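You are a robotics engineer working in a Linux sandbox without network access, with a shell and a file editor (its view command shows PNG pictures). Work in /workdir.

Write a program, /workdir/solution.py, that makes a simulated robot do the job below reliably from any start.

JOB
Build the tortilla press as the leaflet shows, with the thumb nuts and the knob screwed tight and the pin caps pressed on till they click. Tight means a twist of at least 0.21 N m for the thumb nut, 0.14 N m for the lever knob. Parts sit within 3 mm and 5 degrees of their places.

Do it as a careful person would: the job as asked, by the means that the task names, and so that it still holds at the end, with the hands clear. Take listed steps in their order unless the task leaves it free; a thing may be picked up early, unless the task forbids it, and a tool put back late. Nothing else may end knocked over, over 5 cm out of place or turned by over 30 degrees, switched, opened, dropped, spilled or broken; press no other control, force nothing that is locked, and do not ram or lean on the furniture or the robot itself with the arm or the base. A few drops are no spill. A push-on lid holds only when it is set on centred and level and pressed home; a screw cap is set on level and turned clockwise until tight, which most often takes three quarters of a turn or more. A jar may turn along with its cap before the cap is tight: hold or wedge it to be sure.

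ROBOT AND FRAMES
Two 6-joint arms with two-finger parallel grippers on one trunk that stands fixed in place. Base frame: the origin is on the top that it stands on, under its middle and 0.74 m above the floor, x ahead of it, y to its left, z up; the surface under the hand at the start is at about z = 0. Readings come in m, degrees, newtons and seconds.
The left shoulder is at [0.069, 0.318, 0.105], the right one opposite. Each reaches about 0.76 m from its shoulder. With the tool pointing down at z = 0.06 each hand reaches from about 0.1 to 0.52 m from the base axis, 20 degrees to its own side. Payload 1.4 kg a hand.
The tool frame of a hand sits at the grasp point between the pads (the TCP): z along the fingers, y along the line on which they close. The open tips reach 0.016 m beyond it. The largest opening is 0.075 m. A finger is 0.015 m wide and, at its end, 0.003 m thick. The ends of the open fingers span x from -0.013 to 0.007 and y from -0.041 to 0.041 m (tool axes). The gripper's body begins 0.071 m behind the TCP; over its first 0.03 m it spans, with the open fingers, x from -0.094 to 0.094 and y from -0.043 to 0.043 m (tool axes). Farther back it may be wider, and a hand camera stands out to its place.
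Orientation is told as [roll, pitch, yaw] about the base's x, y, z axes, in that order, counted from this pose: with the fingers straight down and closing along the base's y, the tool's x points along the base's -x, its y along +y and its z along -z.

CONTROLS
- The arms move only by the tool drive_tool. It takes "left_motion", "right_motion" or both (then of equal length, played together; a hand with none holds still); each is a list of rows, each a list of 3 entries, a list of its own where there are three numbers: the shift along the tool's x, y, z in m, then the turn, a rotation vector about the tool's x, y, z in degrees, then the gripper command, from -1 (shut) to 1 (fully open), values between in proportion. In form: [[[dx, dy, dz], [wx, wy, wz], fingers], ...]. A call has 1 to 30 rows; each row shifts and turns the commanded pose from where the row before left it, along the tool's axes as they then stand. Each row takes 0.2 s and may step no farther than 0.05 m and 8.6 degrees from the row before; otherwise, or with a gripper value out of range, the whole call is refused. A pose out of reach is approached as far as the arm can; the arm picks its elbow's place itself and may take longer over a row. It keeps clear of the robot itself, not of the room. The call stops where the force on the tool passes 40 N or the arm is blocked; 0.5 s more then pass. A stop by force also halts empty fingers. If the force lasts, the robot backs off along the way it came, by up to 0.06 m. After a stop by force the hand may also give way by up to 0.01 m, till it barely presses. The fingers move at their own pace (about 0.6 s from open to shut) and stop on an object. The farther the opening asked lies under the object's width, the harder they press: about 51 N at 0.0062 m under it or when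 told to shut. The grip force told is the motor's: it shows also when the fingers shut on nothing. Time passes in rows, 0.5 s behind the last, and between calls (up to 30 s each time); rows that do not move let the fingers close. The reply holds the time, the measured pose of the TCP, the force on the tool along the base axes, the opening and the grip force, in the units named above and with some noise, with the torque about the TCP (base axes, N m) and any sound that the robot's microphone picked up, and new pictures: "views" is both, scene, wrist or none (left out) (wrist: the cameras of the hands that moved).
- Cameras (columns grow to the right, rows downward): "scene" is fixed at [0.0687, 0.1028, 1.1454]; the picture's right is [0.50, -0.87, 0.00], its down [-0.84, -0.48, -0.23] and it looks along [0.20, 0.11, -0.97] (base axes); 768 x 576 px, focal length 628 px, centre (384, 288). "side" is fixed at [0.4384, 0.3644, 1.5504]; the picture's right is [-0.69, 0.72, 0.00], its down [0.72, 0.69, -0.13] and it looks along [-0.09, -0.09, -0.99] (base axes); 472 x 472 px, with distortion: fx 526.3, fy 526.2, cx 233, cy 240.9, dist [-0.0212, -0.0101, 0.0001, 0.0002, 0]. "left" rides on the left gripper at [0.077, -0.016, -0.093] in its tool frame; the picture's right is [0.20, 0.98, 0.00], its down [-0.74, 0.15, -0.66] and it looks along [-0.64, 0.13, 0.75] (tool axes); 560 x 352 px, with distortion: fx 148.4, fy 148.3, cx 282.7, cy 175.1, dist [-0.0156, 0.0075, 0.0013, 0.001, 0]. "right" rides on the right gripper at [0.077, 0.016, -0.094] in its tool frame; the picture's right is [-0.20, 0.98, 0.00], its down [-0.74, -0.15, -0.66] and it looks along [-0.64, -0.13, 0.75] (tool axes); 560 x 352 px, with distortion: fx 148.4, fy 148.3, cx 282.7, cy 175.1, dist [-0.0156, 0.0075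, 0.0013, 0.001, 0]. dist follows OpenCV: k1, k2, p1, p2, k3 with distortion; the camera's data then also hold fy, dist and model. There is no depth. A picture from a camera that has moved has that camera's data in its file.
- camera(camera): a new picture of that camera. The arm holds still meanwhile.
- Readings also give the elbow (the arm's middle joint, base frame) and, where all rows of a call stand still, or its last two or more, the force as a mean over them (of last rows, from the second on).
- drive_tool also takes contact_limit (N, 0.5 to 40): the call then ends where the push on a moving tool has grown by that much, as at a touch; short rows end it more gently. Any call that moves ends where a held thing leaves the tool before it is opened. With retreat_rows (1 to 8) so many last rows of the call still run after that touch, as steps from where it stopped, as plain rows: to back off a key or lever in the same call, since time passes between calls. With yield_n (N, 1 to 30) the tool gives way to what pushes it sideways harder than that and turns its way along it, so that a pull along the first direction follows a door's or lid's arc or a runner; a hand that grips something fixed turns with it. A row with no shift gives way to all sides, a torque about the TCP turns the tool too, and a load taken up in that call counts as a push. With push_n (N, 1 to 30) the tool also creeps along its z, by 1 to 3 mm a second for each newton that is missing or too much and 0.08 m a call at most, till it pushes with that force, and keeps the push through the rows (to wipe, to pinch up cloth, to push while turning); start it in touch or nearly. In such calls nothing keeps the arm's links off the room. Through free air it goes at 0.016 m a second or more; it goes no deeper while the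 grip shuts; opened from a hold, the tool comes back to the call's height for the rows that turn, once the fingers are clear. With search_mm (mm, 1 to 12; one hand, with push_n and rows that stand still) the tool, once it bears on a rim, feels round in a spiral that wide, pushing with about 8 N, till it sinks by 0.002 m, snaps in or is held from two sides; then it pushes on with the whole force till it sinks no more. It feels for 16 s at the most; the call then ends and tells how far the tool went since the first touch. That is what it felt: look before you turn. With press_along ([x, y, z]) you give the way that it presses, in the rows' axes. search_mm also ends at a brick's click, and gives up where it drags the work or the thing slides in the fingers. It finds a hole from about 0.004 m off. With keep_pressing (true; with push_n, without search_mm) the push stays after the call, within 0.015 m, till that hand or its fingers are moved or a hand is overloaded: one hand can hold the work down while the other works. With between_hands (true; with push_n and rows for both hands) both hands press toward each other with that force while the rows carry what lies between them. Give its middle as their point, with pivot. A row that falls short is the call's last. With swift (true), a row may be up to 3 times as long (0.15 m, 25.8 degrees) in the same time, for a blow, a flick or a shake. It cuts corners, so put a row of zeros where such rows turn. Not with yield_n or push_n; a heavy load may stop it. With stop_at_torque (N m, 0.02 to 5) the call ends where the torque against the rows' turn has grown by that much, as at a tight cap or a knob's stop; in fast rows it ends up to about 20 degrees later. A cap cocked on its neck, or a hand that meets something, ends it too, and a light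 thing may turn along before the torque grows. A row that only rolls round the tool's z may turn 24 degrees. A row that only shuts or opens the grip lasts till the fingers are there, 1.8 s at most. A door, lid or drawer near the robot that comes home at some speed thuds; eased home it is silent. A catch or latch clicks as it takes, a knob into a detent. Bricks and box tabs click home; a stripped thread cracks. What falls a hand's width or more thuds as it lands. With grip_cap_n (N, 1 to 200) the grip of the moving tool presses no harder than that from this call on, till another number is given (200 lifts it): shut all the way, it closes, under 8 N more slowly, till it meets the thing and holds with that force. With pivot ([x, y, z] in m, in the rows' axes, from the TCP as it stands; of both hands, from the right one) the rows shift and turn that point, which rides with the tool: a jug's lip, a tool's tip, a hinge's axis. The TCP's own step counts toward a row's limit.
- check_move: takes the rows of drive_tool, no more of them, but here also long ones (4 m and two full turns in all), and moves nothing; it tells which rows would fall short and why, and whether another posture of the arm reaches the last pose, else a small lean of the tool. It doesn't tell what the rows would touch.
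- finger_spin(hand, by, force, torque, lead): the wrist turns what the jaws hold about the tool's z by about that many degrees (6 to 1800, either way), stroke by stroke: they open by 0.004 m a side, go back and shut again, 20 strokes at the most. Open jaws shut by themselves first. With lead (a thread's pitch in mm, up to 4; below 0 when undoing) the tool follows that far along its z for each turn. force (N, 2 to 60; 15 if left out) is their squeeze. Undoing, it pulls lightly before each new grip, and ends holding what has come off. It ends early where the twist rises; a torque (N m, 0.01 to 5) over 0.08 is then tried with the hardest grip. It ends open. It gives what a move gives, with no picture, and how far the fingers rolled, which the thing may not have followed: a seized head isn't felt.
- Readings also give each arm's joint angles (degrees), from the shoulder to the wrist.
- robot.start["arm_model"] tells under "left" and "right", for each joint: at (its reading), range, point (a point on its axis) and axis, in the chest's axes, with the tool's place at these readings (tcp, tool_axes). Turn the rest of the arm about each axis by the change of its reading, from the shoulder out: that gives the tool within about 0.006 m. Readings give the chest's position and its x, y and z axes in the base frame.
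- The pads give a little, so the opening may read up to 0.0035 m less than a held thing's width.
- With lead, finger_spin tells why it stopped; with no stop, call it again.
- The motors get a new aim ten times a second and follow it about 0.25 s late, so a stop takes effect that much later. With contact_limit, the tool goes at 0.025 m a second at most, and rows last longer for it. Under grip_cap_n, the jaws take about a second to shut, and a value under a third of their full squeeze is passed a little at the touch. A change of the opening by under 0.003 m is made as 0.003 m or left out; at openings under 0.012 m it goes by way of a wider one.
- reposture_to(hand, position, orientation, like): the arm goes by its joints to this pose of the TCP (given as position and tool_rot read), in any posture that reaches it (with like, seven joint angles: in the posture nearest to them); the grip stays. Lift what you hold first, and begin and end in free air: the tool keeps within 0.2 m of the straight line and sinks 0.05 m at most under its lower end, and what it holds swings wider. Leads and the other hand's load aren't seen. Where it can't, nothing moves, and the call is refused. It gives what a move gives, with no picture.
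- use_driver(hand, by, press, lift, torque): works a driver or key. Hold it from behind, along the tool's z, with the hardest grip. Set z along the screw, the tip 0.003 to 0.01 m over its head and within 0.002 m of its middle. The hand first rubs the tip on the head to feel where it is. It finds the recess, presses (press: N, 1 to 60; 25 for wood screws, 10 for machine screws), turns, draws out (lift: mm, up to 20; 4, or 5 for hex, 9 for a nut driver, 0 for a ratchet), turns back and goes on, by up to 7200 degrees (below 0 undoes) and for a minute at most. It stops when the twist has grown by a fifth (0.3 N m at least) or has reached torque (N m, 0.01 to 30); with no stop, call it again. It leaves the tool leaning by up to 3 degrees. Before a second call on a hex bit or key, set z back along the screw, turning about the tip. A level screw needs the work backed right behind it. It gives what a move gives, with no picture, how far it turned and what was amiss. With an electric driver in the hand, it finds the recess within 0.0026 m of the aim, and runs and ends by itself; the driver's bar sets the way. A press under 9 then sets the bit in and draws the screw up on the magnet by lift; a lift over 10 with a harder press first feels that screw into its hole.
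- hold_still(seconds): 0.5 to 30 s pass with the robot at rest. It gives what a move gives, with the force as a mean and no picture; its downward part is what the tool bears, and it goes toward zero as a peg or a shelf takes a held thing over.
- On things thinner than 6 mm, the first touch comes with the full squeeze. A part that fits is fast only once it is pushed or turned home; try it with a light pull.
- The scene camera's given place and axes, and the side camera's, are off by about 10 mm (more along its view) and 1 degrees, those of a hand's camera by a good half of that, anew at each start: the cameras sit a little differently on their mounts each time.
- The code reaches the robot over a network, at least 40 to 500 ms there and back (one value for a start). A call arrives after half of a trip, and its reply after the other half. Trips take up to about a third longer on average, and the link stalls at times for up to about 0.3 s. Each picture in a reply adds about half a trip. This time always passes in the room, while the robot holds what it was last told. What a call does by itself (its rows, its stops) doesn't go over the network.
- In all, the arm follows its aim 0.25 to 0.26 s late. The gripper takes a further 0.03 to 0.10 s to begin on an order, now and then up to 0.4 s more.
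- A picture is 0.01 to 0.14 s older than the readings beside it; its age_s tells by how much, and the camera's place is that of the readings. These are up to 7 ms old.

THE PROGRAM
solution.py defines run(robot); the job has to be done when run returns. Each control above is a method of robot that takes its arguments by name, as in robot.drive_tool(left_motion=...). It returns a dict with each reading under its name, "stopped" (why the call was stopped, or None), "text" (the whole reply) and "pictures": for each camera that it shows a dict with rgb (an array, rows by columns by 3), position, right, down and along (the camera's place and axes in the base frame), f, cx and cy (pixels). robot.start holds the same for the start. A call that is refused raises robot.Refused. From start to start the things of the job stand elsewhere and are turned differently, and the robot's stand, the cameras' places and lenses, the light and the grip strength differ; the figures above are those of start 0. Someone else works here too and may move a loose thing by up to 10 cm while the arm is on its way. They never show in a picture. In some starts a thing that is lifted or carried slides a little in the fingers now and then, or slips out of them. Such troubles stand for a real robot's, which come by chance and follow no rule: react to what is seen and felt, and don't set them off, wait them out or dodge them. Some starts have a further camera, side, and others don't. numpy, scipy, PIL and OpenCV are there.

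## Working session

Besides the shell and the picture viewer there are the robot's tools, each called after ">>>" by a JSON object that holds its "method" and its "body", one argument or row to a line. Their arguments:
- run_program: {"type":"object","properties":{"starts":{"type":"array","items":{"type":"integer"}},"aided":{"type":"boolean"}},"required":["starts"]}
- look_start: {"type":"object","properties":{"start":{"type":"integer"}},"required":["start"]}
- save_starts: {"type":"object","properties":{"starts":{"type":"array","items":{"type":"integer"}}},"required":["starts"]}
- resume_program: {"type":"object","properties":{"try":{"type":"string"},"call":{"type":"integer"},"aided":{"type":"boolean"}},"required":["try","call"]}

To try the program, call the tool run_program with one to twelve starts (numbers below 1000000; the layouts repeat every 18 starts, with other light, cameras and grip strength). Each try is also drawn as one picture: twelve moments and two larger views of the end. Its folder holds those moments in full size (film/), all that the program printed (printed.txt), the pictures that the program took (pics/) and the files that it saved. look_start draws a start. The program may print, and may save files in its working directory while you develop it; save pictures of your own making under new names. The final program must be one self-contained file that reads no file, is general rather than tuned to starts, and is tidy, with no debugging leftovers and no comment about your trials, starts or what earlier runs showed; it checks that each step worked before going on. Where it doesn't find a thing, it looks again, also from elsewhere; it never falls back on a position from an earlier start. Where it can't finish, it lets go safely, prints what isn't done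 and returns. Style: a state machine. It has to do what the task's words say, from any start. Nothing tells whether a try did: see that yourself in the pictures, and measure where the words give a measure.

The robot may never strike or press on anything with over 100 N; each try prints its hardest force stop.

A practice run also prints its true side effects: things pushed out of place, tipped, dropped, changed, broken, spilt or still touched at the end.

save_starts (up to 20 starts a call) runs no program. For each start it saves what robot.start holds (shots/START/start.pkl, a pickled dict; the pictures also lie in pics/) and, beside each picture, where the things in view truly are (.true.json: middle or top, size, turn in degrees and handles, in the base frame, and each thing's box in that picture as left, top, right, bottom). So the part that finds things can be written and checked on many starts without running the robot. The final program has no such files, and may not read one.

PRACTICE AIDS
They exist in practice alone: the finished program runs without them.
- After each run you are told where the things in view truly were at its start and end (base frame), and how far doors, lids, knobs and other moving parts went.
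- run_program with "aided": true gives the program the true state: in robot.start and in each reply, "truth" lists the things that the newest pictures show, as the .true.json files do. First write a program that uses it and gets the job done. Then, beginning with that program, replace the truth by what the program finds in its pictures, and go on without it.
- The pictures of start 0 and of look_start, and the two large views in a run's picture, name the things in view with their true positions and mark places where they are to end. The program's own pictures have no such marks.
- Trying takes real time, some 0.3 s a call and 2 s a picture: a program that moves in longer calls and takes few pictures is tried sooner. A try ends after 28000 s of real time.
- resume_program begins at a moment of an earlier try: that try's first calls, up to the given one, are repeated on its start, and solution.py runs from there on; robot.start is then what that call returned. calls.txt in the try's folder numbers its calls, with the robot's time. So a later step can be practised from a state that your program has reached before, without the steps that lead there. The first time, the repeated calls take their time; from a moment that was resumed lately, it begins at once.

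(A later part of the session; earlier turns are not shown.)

```bash
cd /workdir; cat src/s05_arm.py src/s08_rig.py
```

```text
# ---------------------------------------------------------------------------------------------
# The arms. Joint angles are the six that move, counted alike for both arms.
# ---------------------------------------------------------------------------------------------

SIDES = {"left": 1, "right": -1}
DOWN = np.diag([-1.0, 1.0, -1.0, 1.0])
JOINT_AXES = (2, 1, 1, 1, 2, 0)
LINKS = (shift(), shift(0.02), shift(z=0.264), shift(0.245, 0, 0.06), shift(0.074), shift())
FLANGE = shift(0.1663, 0, -0.044) @ turn(1, 90)
UPPER_ARM, FOREARM, FOREARM_ANGLE = 0.264, np.hypot(0.245, 0.06), np.arctan2(0.06, 0.245)
GRAVITY = -9.81 * Z
LINK_WEIGHTS = [(1, (0, 0, 0.132), 1.2 * GRAVITY), (2, (0.12, 0, 0.05), 0.9 * GRAVITY),
                (3, (0.06, 0, 0.04), 0.45 * GRAVITY), (4, (0.02, 0, 0), 0.35 * GRAVITY),
                (6, (-0.035, 0, -0.1), 0.7 * GRAVITY)]
NM_PER_DEGREE = np.array([1.4, 1.4, 1.4, 0.175, 0.175, 0.175])
SAG_PER_NM = np.array([0, 0.05, 0.05, 0.45, 0.9, 0.2])
SWIVEL_PLAY = 0.11
CAMERA_AXES = np.array([[0.2024, 0.9793, 0], [-0.7387, 0.1523, -0.6566], [-0.643, 0.1324, 0.7544]])
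FULL_OPENING = 0.075
PINCH = np.array([0, 0, 0.01])

# Balls that cover the arm, as (x, y, z, radius) in a link's frame, and those of one finger (mm).
LINK_BALLS = {
    1: [(0, 0, z, 0.05) for z in (0.06, 0.12, 0.18, 0.23)],
    2: [(0, 0, 0, 0.06), (0, 0, 0.055, 0.055)] + [(x, 0, 0.06, 0.045) for x in (0.06, 0.11, 0.16, 0.21)],
    3: [(0, 0, 0, 0.048), (0.03, 0, 0.06, 0.038), (0.074, 0, 0.04, 0.04), (0.074, 0, 0.075, 0.043)],
}
FINGER_BALLS = np.array([
    (x, r, z, r) for z, r, back, count in ((14.4, 1.5, -6.5, 3), (8, 2.1, -11.5, 4), (2, 2.6, -17, 4),
                                           (-5, 3.2, -23.5, 4), (-13, 4, -31, 4), (-23, 6, -41, 4),
                                           (-34, 8.5, -52, 3), (-47, 12, -66, 3), (-62, 12.7, -80, 3))
    for x in np.linspace(back + r, 6.2 - r, count)]) * MM
PALM_BALLS = np.array(
    [(x, y, -86, 16) for x in (-72, -51, -30, -9) for y in (-31, -10, 10, 31)]
    + [(x, y, z, 4) for x in (-85, 4) for y in (-44, 44) for z in (-75, -97)]) * MM
MOTOR_BALLS = np.array([(-44, 0, z, 34) for z in (-110, -135, -160, -185)]) * MM


def chain(q):
    """The frames of the six links and of the tool in the arm's foot; q may be a stack."""
    q = np.asarray(q, float)
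    frames, T = [], np.eye(4)
    for i, (link, axis) in enumerate(zip(LINKS, JOINT_AXES)):
        T = T @ link @ turn(axis, q[..., i])
        frames.append(T)
    return frames + [T @ FLANGE]


def shoulder_and_elbow(out, up):
    """The two angles (radians) that bring the forearm's end there; NaN where it is too far."""
    far = np.hypot(out, up)
    with np.errstate(invalid="ignore"):
        shoulder = np.arccos((UPPER_ARM ** 2 + far ** 2 - FOREARM ** 2) / (2 * UPPER_ARM * far))
        elbow = np.arccos((UPPER_ARM ** 2 + FOREARM ** 2 - far ** 2) / (2 * UPPER_ARM * FOREARM))
    return np.arctan2(out, up) - shoulder, np.pi / 2 - elbow + FOREARM_ANGLE


def unchain(T):
    """The joint angles for tool poses given in the arm's foot."""
    wrist = T @ inv(FLANGE)
    x, y, z = np.moveaxis(wrist[..., :3, 3], -1, 0)
    swivel = np.arctan2(y, x)
    M = turn(2, -swivel / DEG) @ wrist
    pitch = np.arctan2(-M[..., 2, 0], M[..., 0, 0])
    pitch = np.where(pitch < -np.pi / 2, pitch + 2 * np.pi, pitch)
    shoulder, elbow = shoulder_and_elbow(np.hypot(x, y) - 0.02 - 0.074 * np.cos(pitch),
                                         z + 0.074 * np.sin(pitch))
    return np.stack([swivel, shoulder, elbow, pitch - shoulder - elbow,
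                     np.arcsin(np.clip(M[..., 1, 0], -1, 1)),
                     np.arctan2(-M[..., 1, 2], M[..., 1, 1])], -1) / DEG


def body_jacobian(q):
    """The tool's twist, in its own axes, for a degree of each joint."""
    *links, tool = chain(q)
    columns = [adjoint(inv(tool) @ link)[:, 3 + axis] for link, axis in zip(links, JOINT_AXES)]
    return np.array(columns).T * DEG


def joint_torques(q, forces):
    """The joints' torques under forces, each a link's number, a point in it and a vector."""
    frames = chain(q)
    torques = np.zeros(np.shape(q))
    for link, centre, force in forces:
        point = apply(frames[link], centre)
        for joint in range(min(link + 1, 6)):
            (x, y, z), axis = (point - frames[joint][..., :3, 3]).T, frames[joint][..., :3, JOINT_AXES[joint]].T
            torques[..., joint] += (axis[0] * (y * force[2] - z * force[1]) + axis[1] * (z * force[0] - x * force[2])
                                    + axis[2] * (x * force[1] - y * force[0])).T
    return torques


class Joints(Frame):
    """The tool in the arm's foot: the read angles plus their offsets, sag and gear play."""

    def __init__(self, belief, foot, q):
        self.offsets, self.sag = np.zeros(6), SAG_PER_NM.copy()
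        self.q, self.play, self.load = q, 0.0, []
        deviations = np.r_[0.5, 1, 1.5, 2.5, 2, 3.5, SAG_PER_NM * 0.3 + 0.005]
        super().__init__(belief, foot, None, np.diag(deviations ** 2))
        self.move_to(q)

    def bend(self, q):
        return self.offsets + self.sag * joint_torques(q, LINK_WEIGHTS + self.load) + np.eye(6)[0] * self.play

    def own_jacobian(self):
        J = body_jacobian(self.q + self.bend(self.q))
        return np.c_[J, J * joint_torques(self.q, LINK_WEIGHTS + self.load)]

    def correct(self, error):
        self.offsets, self.sag = self.offsets + error[:6], self.sag + error[6:]
        self.move_to(self.q)

    def move_to(self, q):
        self.play = np.clip(self.play - (q[0] - self.q[0]), -SWIVEL_PLAY, SWIVEL_PLAY)
        self.q = q
        self.local = chain(q + self.bend(q))[-1]


class Arm:
    def __init__(self, belief, name, reply):
        self.name, self.side = name, SIDES[name]
        self.mount = shift(0.06, 0.3 * self.side, 0.105)
        self.low = np.array([-160.5 - 12.5 * self.side, -88, -68, -88, -88, -118])
        self.high = np.array([160.5 - 12.5 * self.side, 118, 85, 88, 88, 118])
        self.aim = self.read_angles(reply)
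        self.foot = Frame(belief, None, self.mount, spread((7, 7, 3), (0.7, 0.7, 0.5)))
        self.joints = Joints(belief, self.foot, self.aim)
        self.tool = Frame(belief, self.joints, shift(), spread((0.2, 0.2, 0.4), 0.08))
        self.hand = Frame(belief, self.tool, shift(), spread(0.4, 0.12))
        axes = CAMERA_AXES * np.array([[self.side, 1, 1], [1, self.side, 1], [1, self.side, 1]])
        seat = pose(Rotation.from_matrix(axes.T).as_matrix(), (0.0777, -0.016 * self.side, -0.0943))
        self.camera = Frame(belief, self.hand, seat, spread((3.5, 4.5, 9), 0.4))
        self.lens = Picture(reply["pictures"][name])
        self.opening = self.width = reply[name + "_width"]
        self.held, self.mishaps = None, []
        self.aim_known = False
        self.bias = np.zeros(6)
        self.finger_fits = 0

    @property
    def q(self):
        return self.joints.q

    def read_angles(self, reply):
        roll, pitch, yaw = reply[self.name + "_tool_rot"]
        T = shift(*reply[self.name + "_position"]) @ turn(2, yaw) @ turn(1, pitch) @ turn(0, roll) @ DOWN
        q = unchain(inv(self.mount) @ T)
        if not np.isfinite(q).all():
            a, s = reply[self.name + "_joint angles"], -self.side
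            q = np.array([s * a[0], a[1], a[3] - 90, a[4], -s * (a[5] - 90), s * a[6]])
        return q

    def take_reading(self, reply):
        q = self.read_angles(reply)
        moved = np.abs(q - self.q)
        self.width = reply[self.name + "_width"]
        self.joints.move_to(q)
        if moved.max() > 0.12:
            keep = np.exp(-moved.max() / 15 - 0.03)
            swivel = body_jacobian(q)[:, 0] * min(moved[0], 0.06)
            self.hand.local = twist(untwist(self.hand.local) * keep)
            self.hand.blur(spread(0.4, 0.12) * (1 - keep ** 2) + np.outer(swivel, swivel) * keep, keep)

    @contextmanager
    def supposing(self, q):
        """Believes for a while that the arm stands at other joint angles."""
        joints = self.joints
        before = joints.q, joints.play, joints.local
        joints.move_to(q)
        yield
        joints.q, joints.play, joints.local = before

    def as_read(self, q):
        """The tool pose that the robot reads, and is told, for joint angles."""
        return self.mount @ chain(q)[-1]

    def command(self, q, push=None):
        """The aim that brings the soft joints to q under their load, pushing with a force if told."""
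        aim = q + self.bias - joint_torques(q, self.joints.load) / NM_PER_DEGREE
        if push is not None:
            aim += joint_torques(q, [(6, PINCH, push)]) * (1 / NM_PER_DEGREE + self.joints.sag)
        return aim

    def frames(self, q):
        """Where the links and the hand truly are at read joint angles."""
        frames = [self.foot.pose @ T for T in chain(q + self.joints.bend(q))]
        return frames[:-1] + [frames[-1] @ self.tool.local @ self.hand.local]

    def solve(self, T):
        """The read joint angles that put the hand truly at T; NaN where it is out of reach."""
        true = unchain(inv(self.foot.pose) @ T @ inv(self.tool.local @ self.hand.local))
        return true - self.joints.bend(true - self.joints.offsets)

    def slack(self, q):
        """How many degrees the joints stay inside their limits."""
        return np.nan_to_num(np.minimum(q - self.low, self.high - q).min(-1), nan=-99)

    def hand_balls(self, opening):
        """The balls that cover the hand; the palm's come first."""
        lens = self.camera.local[:3, 3] - self.camera.local[:3, 2] * 0.011
        stalk = [np.r_[lens + share * ((-0.044, 0, -0.12) - lens), 0.009] for share in (0.22, 0.4, 0.58)]
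        finger = FINGER_BALLS + (0, opening / 2, 0, 0)
        return np.vstack([PALM_BALLS, finger, finger * (1, -1, 1, 1), MOTOR_BALLS, np.r_[lens, 0.024], stalk])

    def balls(self, q, opening):
        """Centres and radii of the balls that cover the arm; the links' come first."""
        frames = self.frames(q)
        groups = [(frames[i], np.array(balls)) for i, balls in LINK_BALLS.items()]
        groups.append((frames[-1], self.hand_balls(opening)))
        return (np.concatenate([apply(T, balls[:, :3]) for T, balls in groups], -2),
                np.concatenate([balls[:, 3] for _, balls in groups]))


# ---------------------------------------------------------------------------------------------
# Moving and looking
# ---------------------------------------------------------------------------------------------

SHUT = 0.0
STICTION = np.array([0.7, 1.3, 0.9, 1.5, 1.5, 1.5])
FADING = np.linspace(1, 0, 14) * np.resize((1, -1), 14)
GOOD_FIT = 0.2


def quiet_dither(q):
    """A joint wiggle that frees every joint from its friction and moves the TCP least."""
    wiggles = grid(*[(1, -1)] * 6) * STICTION
    motion = wiggles @ body_jacobian(q).T * (1, 1, 1, 0.03, 0.03, 0.03)
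    return wiggles[norm(motion).argmin()]


def rows_for(arm, plan):
    """The robot's rows for a list of (aim, opening), from the arm's present aim."""
    poses = arm.as_read(np.array([arm.aim] + [aim for aim, _ in plan]))
    steps = [untwist(inv(a) @ b) for a, b in zip(poses, poses[1:])]
    return [[step[:3].tolist(), (step[3:] / DEG).tolist(), float(np.clip(2 * opening / FULL_OPENING - 1, -1, 1))]
            for step, (_, opening) in zip(steps, plan)]


class Rig:
    """The robot and what it believes about the room."""

    def __init__(self, robot):
        self.robot, self.reply = robot, robot.start
        self.belief = Belief()
        self.arms = [Arm(self.belief, name, robot.start) for name in SIDES]
        self.things, self.snaps = [], 0
        balls = [arm.balls(arm.q, arm.width) for arm in self.arms]
        self.walls = np.max([(centres @ WALL_WAYS.T + radii[:, None]).max(0) for centres, radii in balls], 0)

    def other(self, arm):
        return self.arms[arm is self.arms[0]]

    def space(self, arm, opening=None, without=(), carrying=True):
        other = self.other(arm)
        solids = [(t.shape, t.pose) for t in self.things if t is not arm.held and t not in without]
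        load = (arm.held.shape, arm.held.local) if arm.held and carrying else None
        opening = arm.width if opening is None else opening
        return Space(arm, opening, solids, self.walls, other.balls(other.q, other.width), load)

    def call(self, control, **arguments):
        try:
            self.reply = getattr(self.robot, control)(**arguments)
        except self.robot.Refused as refusal:
            raise Trouble(f"{control} was refused: {refusal}")
        self.snaps += "snap" in self.reply["text"]
        for arm in self.arms:
            arm.take_reading(self.reply)
        return self.reply

    def permits(self, arm, qs):
        """Asks the robot whether it would take a hand through these joint angles."""
        rows = rows_for(arm, [(q, arm.opening) for q in qs])
        return "fall short" not in self.robot.check_move(**{arm.name + "_motion": rows})["text"]

    def drive(self, plans, **options):
        """Plays (aim, opening) lists, one for each arm given. Tells why it stopped, if it did."""
        count = max(map(len, plans.values()))
        for first in range(0, count, 30):
            motions = {}
            for arm, plan in plans.items():
                part = (plan + plan[-1:] * (count - len(plan)))[first:first + 30]
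                motions[arm.name + "_motion"] = rows_for(arm, part)
                arm.aim, arm.opening = part[-1]
            reply = self.call("drive_tool", **motions, **options)
            stopped = reply["stopped"] or ("as far as the arm can" in reply["text"] and "it fell short")
            if stopped:
                for arm in plans:
                    arm.aim, arm.aim_known = arm.q, False
                return stopped
        return None

    def rows_through(self, arm, qs, stride, opening=None, start=None):
        """A plan through joint angles in steps of at most stride (m), from the present aim."""
        plan, last = [], arm.aim if start is None else start
        for q in qs:
            fine = np.linspace(last, arm.command(q), 9)
            tools = chain(fine)[-1]
            steps = np.array([apart(a, b) for a, b in zip(tools, tools[1:])]).max(0) * 8
            count = int(np.ceil(max(steps[0] / stride, steps[1] / min(8.2, stride * 400), 1e-6)))
            plan += [(aim, arm.opening if opening is None else opening)
                     for aim in np.linspace(last, fine[-1], count + 1)[1:]]
            last = fine[-1]
        return plan

    def reach(self, arm, T):
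        q = arm.solve(T)
        if not np.all(arm.slack(q) > -1):
            raise Trouble(f"the {arm.name} hand cannot reach there")
        return q

    def line(self, arm, T):
        """Joint angles along the straight way from where the hand is to T."""
        count = 1 + int(apart(arm.hand.pose, T)[0] / 0.015)
        return self.reach(arm, between(arm.hand.pose, T, np.arange(1, count + 1) / count))

    def slide(self, arm, T, stride=0.01, **options):
        return self.drive({arm: self.rows_through(arm, self.line(arm, T), stride)}, **options)

    def set_fingers(self, arm, opening):
        if self.drive({arm: [(arm.aim, opening)] * 2}):
            raise Trouble("the fingers were stopped")

    def resume_aim(self, arm):
        """Tells the arm a pose outright, so that the relative rows start from a known one."""
        arm.bias = np.zeros(6)
        q = arm.command(arm.q)
        T = arm.as_read(q)
        angles = Rotation.from_matrix((T @ DOWN)[:3, :3]).as_euler("xyz", degrees=True)
        with suppress(Trouble):
            self.call("reposture_to", hand=arm.name, position=T[:3, 3].tolist(), orientation=angles.tolist(),
                      like=list(self.reply[arm.name + "_joint angles"]))
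            arm.aim, arm.aim_known = q, True

    def travel(self, arm, q, opening=None):
        """Goes to joint angles through free air; the fingers change on the way."""
        if not arm.aim_known or np.abs(arm.bias).max() > 1:
            self.resume_aim(arm)
        space = self.space(arm, None if opening is None else max(opening, arm.width))
        path = space.route(arm.q, q)
        if path is None:
            arm.mishaps.append(arm.frames(q)[-1])
            raise Trouble(f"no free way for the {arm.name} arm")
        plan, last = [], arm.aim
        for a, b in zip(path, path[1:]):
            pieces = np.linspace(a, b, 2 + int(norm((b - a) * JOINT_PACE) / 22))
            gaps = space.clearance(np.linspace(a, b, 3 * len(pieces) - 2))
            for i, piece in enumerate(pieces[1:]):
                stride = np.clip(0.012 + gaps[3 * i:3 * i + 4].min(), 0.015, 0.035 if arm.held else 0.048)
                plan += self.rows_through(arm, [piece], stride, opening, last)
                last = plan[-1][0]
        stopped = self.drive({arm: plan})
        if stopped or np.abs(arm.q - q).max() > 10:
            arm.aim_known = False
            raise Trouble(f"the {arm.name} arm did not get through: {stopped}")

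    def miss(self, arm, T):
        """How far the hand is from T; with a part in it, how far across its way that part's keys are."""
        if arm.held is None:
            return max(apart(arm.hand.pose, T)[0], apart(arm.hand.pose, T)[1] * 0.5 * MM)
        how, error = HANDLING[arm.held.kind], inv(T @ arm.held.local) @ arm.held.pose
        misses = (apply(error, how.keys) - how.keys) * how.weights
        return max(norm(misses).max(), apart(arm.hand.pose, T)[1] * 0.5 * MM)

    def settle(self, arm, T, tolerance, tries=5):
        """Brings the hand to rest at T nearby, wiggling the joints out of their friction."""
        q = self.reach(arm, T)
        for _ in range(tries):
            if self.miss(arm, T) < tolerance:
                return True
            wiggle = quiet_dither(q)
            plan = self.rows_through(arm, self.line(arm, T), 0.01)[:-1]
            if self.drive({arm: plan + [(arm.command(q) + wiggle * share, arm.opening) for share in FADING]}):
                raise Trouble(f"the {arm.name} hand met something")
            arm.bias = np.clip(arm.bias + 0.8 * (q - arm.q), -4, 4)
        return self.miss(arm, T) < tolerance

    def screen(self, viewer, but=()):
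        """A test for which points, given in a camera's frame, are hidden from it or nearly so."""
        into = inv(viewer.pose)
        solids = [(t.shape, into @ t.pose) for t in self.things if t not in but] + [(STAND, into)]
        centres, radii = [], []
        for arm in self.arms:
            own = arm.camera is viewer
            balls = arm.balls(arm.q, arm.width)
            centres.append(apply(into, balls[0][:LINK_BALL_COUNT if own else None]))
            radii.append(balls[1][:LINK_BALL_COUNT if own else None])
            if own and arm.hand not in but:
                hand = into @ arm.hand.pose
                solids += [(FINGERS[s], hand @ shift(y=s * arm.width / 2)) for s in (-1, 1)] + [(PALM, hand)]
        centres, radii = np.vstack(centres), np.concatenate(radii)
        solids = [(shape, inv(T), apply(T, shape.middle), shape.radius + 0.002) for shape, T in solids]

        def hidden(points):
            far = norm(points)
            along = np.clip(points @ centres.T / far[:, None], 0, far[:, None])
            mask = ((centres ** 2).sum(1) - 2 * along * (points @ centres.T) / far[:, None] + along ** 2
                    < radii ** 2).any(1)
            for shape, U, middle, radius in solids:
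                ahead = points @ middle / far
                near = ~mask & (middle @ middle - ahead ** 2 < radius ** 2) & (ahead - radius < far)
                if near.any():
                    mask[near] = shape.hides(U[:3, 3], apply(U, points[near]), 1 * MM)
            return mask
        return hidden

    def leeway(self, thing):
        """How a thing may have moved unnoticed: in the fingers, or where it stands loose."""
        for arm in self.arms:
            if arm.held is thing:
                swing = 4 if thing.shape.radius > 0.03 else 0.3
                return thing.looseness((2.5, 0.2, 2.5), (0.4, swing, 0.4), arm.hand.pose @ shift(z=0.008))
        if thing.parent is None:
            return thing.looseness((2, 2, 0.1), (0.05, 0.05, 12 if thing.kind == "cap" else 1.5))
        return None

    def may_have_swung(self, thing):
        return thing.kind in SWIVELLING and self.belief.relation(thing.parent, thing)[2][5, 5] > (0.3 * DEG) ** 2

    def assembly(self, thing):
        """A thing with all that is fitted to it and has not swung, and their shape as one."""
        members = [thing]
        for member in members:
            members += [t for t in self.things if t.parent is member and not self.may_have_swung(t)]
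        if len(members) == 1:
            return members, thing.shape
        shape = Shape()
        for member in members:
            shape.join(member.shape, inv(thing.pose) @ member.pose)
        return members, shape.done()

    def observe(self, picture, viewer, thing, leeway=None, plausible=lambda T: True):
        """Fits a thing, with all that is fitted to it, where it is expected; believes a good fit."""
        members, shape = self.assembly(thing)
        T, _, prior = self.belief.relation(viewer, thing)
        hidden = self.screen(viewer, members)
        fit, looser = fit_shape(picture, shape, T, prior, hidden), np.zeros((6, 6))
        for freedom, margin in () if leeway is None else ((leeway, 0.01), (12 * leeway, 0.05)):
            moved = fit_shape(picture, shape, T, prior + freedom, hidden)
            if moved and moved.score > GOOD_FIT and moved.size > 25 and plausible(T @ twist(moved.offset)):
                gain = (moved.score - (fit.score if fit else 0) - margin) * moved.size
                if gain > 3 and evidence(moved, prior + freedom) > evidence(moved, prior) + 2:
                    fit, looser = moved, freedom
        if fit is None or fit.score < GOOD_FIT or fit.size < 15 or not plausible(T @ twist(fit.offset)):
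            return None
        thing.blur(looser)
        self.belief.absorb(viewer, thing, fit)
        return fit

    def picture(self, camera):
        return Picture(self.robot.camera(camera=camera)["pictures"][camera])

    def wrist_picture(self, arm):
        """A picture from a hand's camera; the first ones also tell how the camera sits."""
        picture = self.picture(arm.name)
        if arm.finger_fits < 5 and arm.held is None:
            T, _, prior = self.belief.relation(arm.camera, arm.hand)
            fit = fit_shape(picture, draw_finger_lines(arm.side, arm.width), T, prior,
                            self.screen(arm.camera, [arm.hand]))
            if fit and fit.score > 0.35:
                self.belief.absorb(arm.camera, arm.hand, fit)
                arm.finger_fits += 1
        return picture
```

```bash
cd /workdir; cat dev/sum.sh dev/seg.sh dev/replay.py; dev/seg.sh 035 41 360 420 230 | head -120
```

```text
#!/bin/bash
# sum.sh RUN [start] : one-screen digest of a run's logs
for d in /workdir/runs/$1_start${2:-*}; do echo "== $(basename $d) $(tail -1 $d/log.txt | cut -d' ' -f1,2)"
python3 - $d/log.txt <<'P'
import sys,re
o=''; work=0; strokes=0
for l in open(sys.argv[1],errors='ignore'):
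    if not l.startswith('['): o+='\n'+l.rstrip()[:150]; continue
    c=l.split()[0][1:]; b=l.split('] ',1)[-1].strip(); w=b.split() or ['']
    if w[0]=='MOVE': o+=f' {c}:{w[1][0].upper()}{float(w[2]):.1f}'+('~' if 'relay' in b else ''); work=0
    elif w[0]=='WORK': work+=1
    elif w[0]=='SHORT': o+=f' s{w[1]}'+(f'x{work}' if work>4 else ''); work=0
    elif w[0]=='SITS': o+=('/' if w[1]=='insert' else ' L')+w[3]+('' if w[2]=='True' else '!')
    elif w[0]=='SCREWED': o+=f' T{w[2]}x{strokes}'; strokes=0
    elif w[0]=='ASIDE': o+=' a'+b.replace(']','').split()[-1]+('' if w[2]=='True' else '?')
    elif w[0]=='RETAKEN': o+=' RETAKEN'
    elif b.startswith('STATE tick'): o+=' ['+b[15:].replace('thumb ','').replace(' bracket','B')+']'
    elif w[0]=='STATE': o+=' '+w[1].upper() if w[1] in('recover','press','give_up','finish','refit') else ''
    elif w[0] in('TROUBLE','FORGET'): o+=f'\n  {c} {b[:110]}\n   '
    elif 'stop_at_torque' in b and ('stopped in' not in b or 'torque' in b.split('stopped in')[1]) and 'out of reach' not in b: strokes+=1
    elif 'heard' in b: o+=' ('+re.search(r'heard: [^|]*',b)[0][7:].strip()+')'
    elif w[0]!='ASK' and (m:=re.search(r'(stopped in|(left|right) hand out of reach).*',b)): o+=f'\n  {c} '+m[0][:110].replace('approached as far as the arm can','')+'\n   '
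print(o.replace('\n   \n','\n'))
P
done
#!/bin/bash
# seg.sh RUN START from to [width] : log lines of calls from..to
awk -v a=$3 -v b=$4 '{c=substr($1,2)+0; if(c>=a&&c<=b) print}' /workdir/runs/$1_start$2/log.txt | grep -av "picture\|  row \|PLAN from" | sed "s/ M=[^]]*]//; s/'size': [^]]*], //; s/ head pan.*//; s/ [0-9]*s\]/]/; s/drive_tool //; s/  */ /g; s/\[ /[/g; s/'//g" | cut -c1-${5:-170}
from t_s2 import *
def views(run):
    vs=sorted(glob.glob(f'/workdir/runs/{run}/view*.pkl'))
    fs=sorted((f for f in glob.glob(f'/workdir/runs/{run}/pics/*.png') if '/000_' not in f),key=lambda f:int(os.path.basename(f).split('_')[0]))
    return {int(v[-8:-4]):(v,f) for v,f in zip(vs,fs)}
def load_view(vf):
    v=pickle.load(open(vf[0],'rb')); d=dict(v['data']); d['rgb']=cv2.imread(vf[1])[...,::-1].copy(); return v,Picture(d)
def load_cp(run,call):
    class U(pickle.Unpickler):
        def persistent_load(s,i): return Fake(None) if i=='robot' else globals()[i[6:]]
    f=[f for f in sorted(glob.glob(f'/workdir/runs/{run}/cp*.pkl')) if int(os.path.basename(f)[2:6])<=call][-1]
    return U(open(f,'rb')).load()[1]
def rig_at(run,call,vs=None):
    "the last checkpoint before a view, with arms and things set as they were at that view"
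    vs=vs or views(run); call=max(c for c in vs if c<=call); v,p=load_view(vs[call]); job=load_cp(run,call)
    pool=job.things+job.missing; job.things=[]
    for k,T,fitted in v['things']:
        t=min((t for t in pool if t.kind==k),key=lambda t:norm(t.pose[:3,3]-T[:3,3])); pool.remove(t); job.things.append(t); t.want=T
    job.missing=pool
    for a in job.arms:
        q,a.width,C,H,held=v['arms'][a.name]; a.joints.move_to(q); a.aim=q; a.opening=a.width; a.hand.local=inv(a.tool.pose)@H; a.camera.local=inv(H)@C
        a.held=None if held is None else job.things[held]
        if a.held: a.held.parent=a.hand
    for t in sorted(job.things,key=lambda t:t.parent is not None): t.local=t.want if t.parent is None else inv(t.parent.pose)@t.want
    return job,v,p
[360] l n=6 p=[431.76 72.18 90.32] lag=[0.29 -0.48 3. ] dq=[-0.12 -0.53 0.62 -0.5 0.13 -0.3 ] F=[-3.0, 3.4, -2.6] w=33.1/0.1 
[361] see base OK 0.46/920 0.46/915 0.46/924 d [-0.6 -0.3 -0.2 -0. -0. -0. ] sd [0.21 0.21 0.32 0.09 0.13 0.11] 0.64s
[361] see nut OK 0.35/84 d [0.1 -0.1 0.2 0. -0. -0. ] sd [0.4 0.29 0.68 0.37 0.38 0.16] 0.04s
[361] LEFT True 0.280210104287966 [-0.02 -0.17 0.22 0.03 -0.06 0.01]
[361] TRUTH {name: press base, centre: [0.32, -0.005, 0.021], yaw: -92.0, tilt: 0, foot_top_z: [0.0, 0.041]}
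[361] TRUTH {name: thumb nut, centre: [0.047, -0.069, 0.008], yaw: 111.0, tilt: 0, foot_top_z: [0.0, 0.015]}
[361] TRUTH {name: thumb nut, centre: [0.199, -0.057, 0.037], yaw: 122.0, tilt: 0, foot_top_z: [0.03, 0.045]}
[361] TRUTH {name: thumb nut, centre: [0.204, 0.057, 0.037], yaw: -45.0, tilt: 0, foot_top_z: [0.03, 0.045]}
[361] TRUTH {name: thumb nut, centre: [0.44, 0.058, 0.037], yaw: -149.0, tilt: 0, foot_top_z: [0.03, 0.045]}
[361] STATE review thumb nut 3
[361] STATE tick_off thumb nut 3
[362] hold_still {seconds: 0.5} 
[362] CHECKPOINT tick_off done=5
[362] STATE choose thumb nut 4
[363] see base OK 0.55/751 d [-0.2 0.2 -0.1 0. -0. -0. ] sd [0.34 0.27 0.6 0.08 0.1 0.11] 0.13s
[363] see plate OK 0.65/368 d [-0.1 -0. -0.1 0. -0. -0. ] sd [0.33 0.15 0.65 0.08 0.1 0.07] 0.07s
[363] see lever OK 0.60/234 d [0. -0. -0.1 -0. -0. 0. ] sd [0.33 0.38 0.66 0.11 0.08 0.09] 0.05s
[363] see cap OK 0.37/27 0.37/27 0.36/27 d [-0. -0. 0. -0. -0. -0.] sd [0.31 0.26 0.55 0.08 0.11 1.04] 0.18s
[363] see cap OK 0.39/22 0.42/22 0.40/22 d [-0. -0. 0. 0. 0. 0.] sd [0.26 0.33 0.59 0.09 0.1 0.97] 0.08s
[363] see leaflet OK 0.78/413 d [0.2 0. 0.1 0. -0. -0. ] sd [4.11 4.11 4.05 1.01 1. 1.02] 0.12s
[363] SCAN found [] missing [] 1.0s
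[364] r n=2 p=[75.63 -529.66 321.06] lag=[-1.38 -6.24 0.18] dq=[0. 0.83 -0.37 -0.15 -0.14 -0.1 ] F=[0.3, -0.4, -0.4] w=41.3/0.1 
[365] ASK right [50. -14. 67. 35. 41. 97.] right hand would fall short: row 1, 2, 3, 4 (row 1: joint 4 at its end (1 is at the shoulder); short by 0.347 m and 99.0
[366] ASK right [57. -18. 64. 40. 32. 104.] right hand would fall short: row 1, 2, 3, 4 (row 1: joint 4 at its end (1 is at the shoulder); short by 0.362 m and 106.
[367] ASK right [66. -23. 62. 32. 47. -61.] right hand would fall short: row 1, 2, 3, 4 (row 1: joint 4 at its end (1 is at the shoulder); short by 0.377 m and 114.
[368] ASK right [45. -8. 69. 31. 51. 90.] right hand would fall short: row 1, 2, 3, 4 (row 1: joint 4 at its end (1 is at the shoulder); short by 0.331 m and 94.0
[369] ASK right [57. -18. 64. 40. 32. 104.] right hand would fall short: row 1, 2, 3, 4 (row 1: joint 4 at its end (1 is at the shoulder); short by 0.349 m and 100.
[370] ASK right [66. -23. 62. 32. 47. -61.] right hand would fall short: row 1, 2, 3, 4 (row 1: joint 4 at its end (1 is at the shoulder); short by 0.362 m and 106.
[370] MOVE right 2.18 [39.74 -58.54 7.75] way [0.61 -0.35 0.71] grip [6. -4. 20. -151. 41. 63.] 1.7s
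[370] STATE fetch thumb nut 4
[371] reposture_to l n=0 p=[432.09 72.34 90.24] lag=[-0.01 -1.02 0.96] dq=[-0.16 -0.31 0.31 -0.35 0.19 -0.25] F=[1.1, -1.4, 1.3] w=33.1/0.0 
[372] l n=23 p=[89.72 525.09 306.81] lag=[0.02 -0.46 0.28] dq=[0.06 -0.03 -0.08 0.11 -0.18 0.2 ] F=[1.7, 0.4, 3.1] w=33.1/0.2 
[373] r n=30 p=[168.67 -95.5 85.47] lag=[2.46 -2.43 1.08] dq=[-0.48 -0.51 0.11 0.69 0.01 -0.34] F=[4.4, -0.4, 1.8] w=41.3/0.0 
[374] r n=4 p=[71.26 -75.69 47.6 ] lag=[2.9 -0.94 2.26] dq=[-0.32 -0.92 0.01 0.85 -0.16 -0.13] F=[-3.0, -1.6, -0.9] w=41.3/0.1 
[375] see nut OK 0.41/62 0.47/57 0.43/64 d [0.6 -0. -0.7 -0. -0.1 -0. ] sd [0.51 0.45 0.31 0.16 0.16 0.16] 0.12s
[376] r n=14 p=[65.32 -73.95 41.45] lag=[1.93 -1.61 1.44] dq=[-0.63 -0.6 0.25 1.11 0.43 -1.04] F=[0.7, 0.9, 0.2] w=41.3/0.0 
[377] r n=14 p=[64.03 -70.93 39.77] lag=[0.63 1.09 -0.36] dq=[-0.32 -0.62 0.32 0.33 0.25 -0.19] F=[-1.2, 0.4, 0.6] w=41.3/0.0 
[378] see nut OK 0.37/59 0.39/61 0.40/61 d [-0.3 -0.6 -0.2 -0. 0. 0.1] sd [0.54 0.43 0.29 0.16 0.16 0.17] 0.12s
[379] r n=4 p=[47.59 -63.56 24.39] lag=[-0.27 -0.01 2.23] dq=[-0.6 -1.14 0.35 0.74 0.72 -0.43] F=[2.0, -0.3, 1.1] w=41.3/0.0 
[380] r n=14 p=[45.31 -62.77 20.93] lag=[-0.82 -0.45 0.68] dq=[-0.34 -0.89 0.45 0.48 0.48 -0.08] F=[-0.2, 0.5, -0.9] w=41.3/0.0 
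[381] r n=14 p=[45.32 -62.34 19.64] lag=[-0.82 -0.05 -0.62] dq=[-0.2 -0.86 0.65 0.11 0.52 0.11] F=[0.3, 0.4, 0.2] w=41.3/0.1 
[382] r n=14 p=[46.32 -61.44 21.29] lag=[0.98 0.85 0.98] dq=[-0.29 -0.89 0.33 0.36 0.38 -0.02] F=[-0.6, 1.6, -0.2] w=41.3/0.0 
[383] r n=2 p=[46.26 -61.54 21.29] lag=[0.2 0.07 0.2 ] dq=[-0.3 -0.95 0.37 0.3 0.38 0.15] F=[0.2, -0.5, 0.6] w=26.7/59.9 {grip_cap_n: 200} 
[384] r n=6 p=[67.19 -76.29 43.22] lag=[-0.67 -2.34 -2.76] dq=[0.05 -0.53 0.65 0.4 -0.64 -0.08] F=[-0.8, -0.1, -2.1] w=26.7/60.1 
[385] see nut MOVED 0.25/69 0.25/72 0.45/58 d [0.4 -0.5 24.5 -0.8 0.7 -0. ] sd [3.12 1.92 0.41 1.36 1.57 0.09] 0.13s
[385] STATE fit thumb nut 4
[385] TROUBLE no free way for the right arm
[385] STATE recover thumb nut 4
[386] r n=2 p=[67.29 -76.18 43.25] lag=[-0.57 -2.23 -2.76] dq=[0.04 -0.61 0.71 0.28 -0.64 0.02] F=[0.3, 0.7, -1.1] w=26.7/59.9 
[386] TROUBLE there is no place for the nut
[386] STATE recover thumb nut 4
[387] r n=2 p=[67.29 -76.18 43.25] lag=[-0.57 -2.23 -2.76] dq=[0.04 -0.61 0.71 0.28 -0.64 0.02] F=[-0.6, 0.1, -1.5] w=26.7/59.7 
[387] TROUBLE there is no place for the nut
[387] STATE recover thumb nut 4
[388] r n=2 p=[67.34 -76.08 43.35] lag=[-0.57 -2.13 -2.66] dq=[0.05 -0.61 0.68 0.29 -0.63 0.05] F=[0.1, 0.7, -1.1] w=26.7/60.1 
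[388] TROUBLE there is no place for the nut
[388] STATE recover thumb nut 4
[389] r n=2 p=[67.38 -76.08 43.35] lag=[-0.47 -2.13 -2.66] dq=[0.03 -0.59 0.66 0.31 -0.64 0.01] F=[0.3, 0.9, -0.8] w=26.7/59.9 
[389] TROUBLE there is no place for the nut
[389] STATE recover thumb nut 4
[390] r n=2 p=[67.45 -76. 43.43] lag=[-0.47 -2.03 -2.56] dq=[0.05 -0.5 0.58 0.41 -0.64 -0.11] F=[-0.4, 0.0, -1.3] w=26.7/60.5 
[390] TROUBLE there is no place for the nut
[390] STATE recover thumb nut 4
[391] r n=2 p=[67.47 -75.99 43.43] lag=[-0.37 -2.03 -2.56] dq=[0.02 -0.48 0.56 0.43 -0.65 -0.15] F=[-0.8, 0.8, -1.8] w=26.7/60.4 
[391] TROUBLE there is no place for the nut
[391] STATE recover thumb nut 4
[392] r n=2 p=[67.48 -75.98 43.55] lag=[-0.37 -2.03 -2.45] dq=[0.02 -0.61 0.63 0.34 -0.64 -0.04] F=[-0.4, -0.8, -1.2] w=26.7/60.3 
[392] TROUBLE there is no place for the nut
[392] STATE recover thumb nut 4
[393] r n=2 p=[67.53 -75.88 43.55] lag=[-0.37 -1.93 -2.45] dq=[0.04 -0.6 0.62 0.32 -0.64 -0.02] F=[-0.7, -0.2, -1.2] w=26.7/60.2 
[393] TROUBLE there is no place for the nut
[393] STATE recover thumb nut 4
[394] r n=2 p=[67.57 -75.88 43.65] lag=[-0.27 -1.93 -2.35] dq=[0.01 -0.58 0.58 0.37 -0.64 -0.06] F=[-0.5, 0.0, -1.4] w=26.7/59.8 
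[394] TROUBLE there is no place for the nut
[394] STATE recover thumb nut 4
[395] r n=2 p=[67.57 -75.88 43.65] lag=[-0.27 -1.93 -2.35] dq=[0.01 -0.58 0.58 0.37 -0.64 -0.06] F=[0.8, 0.5, -0.5] w=26.7/60.5 
[395] TROUBLE there is no place for the nut
[395] STATE recover thumb nut 4
[396] r n=2 p=[67.62 -75.78 43.75] lag=[-0.27 -1.83 -2.25] dq=[0.03 -0.58 0.55 0.37 -0.64 -0.03] F=[0.2, 1.0, -1.2] w=26.7/59.6 
[396] TROUBLE there is no place for the nut
[396] STATE recover thumb nut 4
[397] r n=2 p=[67.62 -75.78 43.75] lag=[-0.27 -1.83 -2.25] dq=[0.03 -0.58 0.55 0.37 -0.64 -0.03] F=[0.3, -0.2, -0.6] w=26.7/60.3 
[397] TROUBLE there is no place for the nut
[397] STATE recover thumb nut 4
[398] r n=2 p=[67.66 -75.78 43.75] lag=[-0.17 -1.83 -2.25] dq=[0. -0.56 0.54 0.4 -0.64 -0.07] F=[-0.7, 0.8, -1.2] w=26.7/60.5 
[398] TROUBLE there is no place for the nut
[398] STATE recover thumb nut 4
[399] r n=2 p=[67.75 -75.59 43.74] lag=[-0.07 -1.62 -2.25] dq=[-0.07 -0.58 0.59 0.3 -0.54 -0.07] F=[-0.4, 0.1, -1.4] w=26.7/60.3 
[399] TROUBLE there is no place for the nut
[399] STATE recover thumb nut 4
[400] r n=2 p=[67.8 -75.5 43.74] lag=[-0.07 -1.52 -2.25] dq=[-0.05 -0.56 0.58 0.28 -0.54 -0.05] F=[0.2, -0.2, -1.5] w=26.7/60.3 
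[400] TROUBLE there is no place for the nut
[400] STATE recover thumb nut 4
[401] r n=2 p=[67.8 -75.5 43.74] lag=[-0.07 -1.52 -2.25] dq=[-0.05 -0.56 0.58 0.28 -0.54 -0.05] F=[-0.1, 0.2, 0.0] w=26.7/60.3 
[401] TROUBLE there is no place for the nut
[401] STATE recover thumb nut 4
[402] r n=2 p=[67.8 -75.5 43.84] lag=[-0.07 -1.52 -2.15] dq=[-0.05 -0.57 0.56 0.31 -0.54 -0.05] F=[0.5, 0.4, -0.9] w=26.7/60.2 
[402] TROUBLE there is no place for the nut
[402] STATE recover thumb nut 4
[403] r n=2 p=[67.84 -75.51 43.82] lag=[0.03 -1.53 -2.15] dq=[-0.07 -0.47 0.49 0.42 -0.55 -0.23] F=[0.0, 0.7, -1.1] w=26.7/59.9 
[403] TROUBLE there is no place for the nut
[403] STATE recover thumb nut 4
[404] r n=2 p=[67.9 -75.41 43.82] lag=[0.03 -1.43 -2.15] dq=[-0.05 -0.46 0.48 0.4 -0.55 -0.21] F=[0.0, 0.4, -0.8] w=26.7/59.9 
[404] TROUBLE there is no place for the nut
[404] STATE give_up thumb nut 4
[405] r n=4 p=[68.16 -75.75 43.54] lag=[0.4 -0.4 -0.4] dq=[-0.44 -0.93 0.51 0.33 0.39 -0.36] F=[0.4, -0.3, 0.2] w=34.6/0.0 
[406] r n=6 p=[68.03 -76.68 76.65] lag=[-0.17 -0.82 -1.81] dq=[-0.36 -0.68 0.67 0.22 0.38 -0.16] F=[-1.5, -1.4, -2.4] w=34.6/0.1 
[407] r n=30 p=[182.95 -488.8 281.23] lag=[0.33 -7.06 -3.85] dq=[-1.2 0.7 0.03 0.23 0.76 -1.12] F=[1.2, 0.7, -0.5] w=34.6/0.0 
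[408] r n=6 p=[78.31 -531.35 318.94] lag=[1.02 -7.84 -2.02] dq=[0.09 1.11 -0.64 0.34 -0.17 -0.25] F=[0.5, 1.5, -6.1] w=34.6/0.0 
```

```bash
cd /workdir; grep -a "ASK" runs/035_start37/log.txt | cut -c1-200 | head -20; ls runs/035_start41/ov038[0-9]* runs/035_start41/ov037*; python3 -c "
import cv2,numpy as np,glob
a=[cv2.imread(sorted(glob.glob(f'/workdir/runs/035_start41/ov0{c}_*'))[0]) for c in (378,385)]
cv2.imwrite('/workdir/tmp/a.png',np.vstack(a))"
```

```text
[134 268s] ASK right [-51. -11.  51.  58.   2.  25.] every row is in reach
[135 268s] ASK right [-51. -11.  51.  58.   2.  25.] every row is in reach
[222 507s] ASK right [-51. -11.  51.  58.   2.  25.] every row is in reach
[223 507s] ASK right [-51. -11.  51.  58.   2.  25.] every row is in reach
[291 692s] ASK right [-51. -11.  51.  58.   2.  25.] every row is in reach
[292 692s] ASK right [-51. -11.  51.  58.   2.  25.] every row is in reach
[358 874s] ASK right [-51. -11.  51.  58.   2.  25.] every row is in reach
[359 874s] ASK right [-51. -11.  51.  58.   2.  25.] every row is in reach
[709 1716s] ASK right [-47.   2.  57.  64.  17.  29.] right hand would fall short: row 3, 4 (row 3: the arm would meet the robot's body; short by 0.015 m and 1.0 degrees; no 
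[710 1716s] ASK right [-47.   2.  57.  64.  17.  29.] right hand would fall short: row 4 (row 4: the arm would meet the robot's body; short by 0.027 m and 0.0 degrees; no cle
[711 1716s] ASK right [ -2. -42.  65.  68.  -1.  78.] right hand would fall short: row 3, 4 (row 3: the arm would meet the robot's body; short by 0.029 m and 3.0 degrees; no 
[712 1716s] ASK right [ -2. -42.  65.  68.  -1.  78.] right hand would fall short: row 3, 4 (row 3: the arm would meet the robot's body; short by 0.029 m and 3.0 degrees; no 
[713 1716s] ASK right [-43. -10.  59.  63.  14.  35.] right hand would fall short: row 3, 4 (row 3: the arm would meet the robot's body; short by 0.019 m and 1.0 degrees; no 
[714 1716s] ASK right [ 15. -42.  64.  70. -10.  96.] right hand would fall short: row 1, 3, 4 (row 1: joint 4 at its end (1 is at the shoulder); short by 0.22 m and 58.0 deg
[715 1716s] ASK right [-17. -36.  65.  66.   6.  63.] right hand would fall short: row 3, 4 (row 3: the arm would meet the robot's body; short by 0.028 m and 3.0 degrees; no 
[716 1716s] ASK right [ 15. -42.  64.  70. -10.  96.] right hand would fall short: row 1, 3, 4 (row 1: joint 4 at its end (1 is at the shoulder); short by 0.245 m and 65.0 de
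[717 1716s] ASK right [-17. -36.  65.  66.   6.  63.] right hand would fall short: row 3, 4 (row 3: the arm would meet the robot's body; short by 0.028 m and 3.0 degrees; no 
[718 1716s] ASK right [ 32. -43.  64.  63.  16. -66.] right hand would fall short: row 1, 2, 3, 4 (row 1: joint 4 at its end (1 is at the shoulder); short by 0.296 m and 81.0
[719 1716s] ASK right [ 34. -41.  63.  65.   8. -65.] right hand would fall short: row 1, 2, 3, 4 (row 1: joint 4 at its end (1 is at the shoulder); short by 0.302 m and 83.0
[720 1716s] ASK right [-43. -10.  59.  63.  14.  35.] right hand would fall short: row 3, 4 (row 3: the arm would meet the robot's body; short by 0.013 m and 1.0 degrees; no 
runs/035_start41/ov0375_560.jpg
runs/035_start41/ov0378_560.jpg
runs/035_start41/ov0385_560.jpg
```

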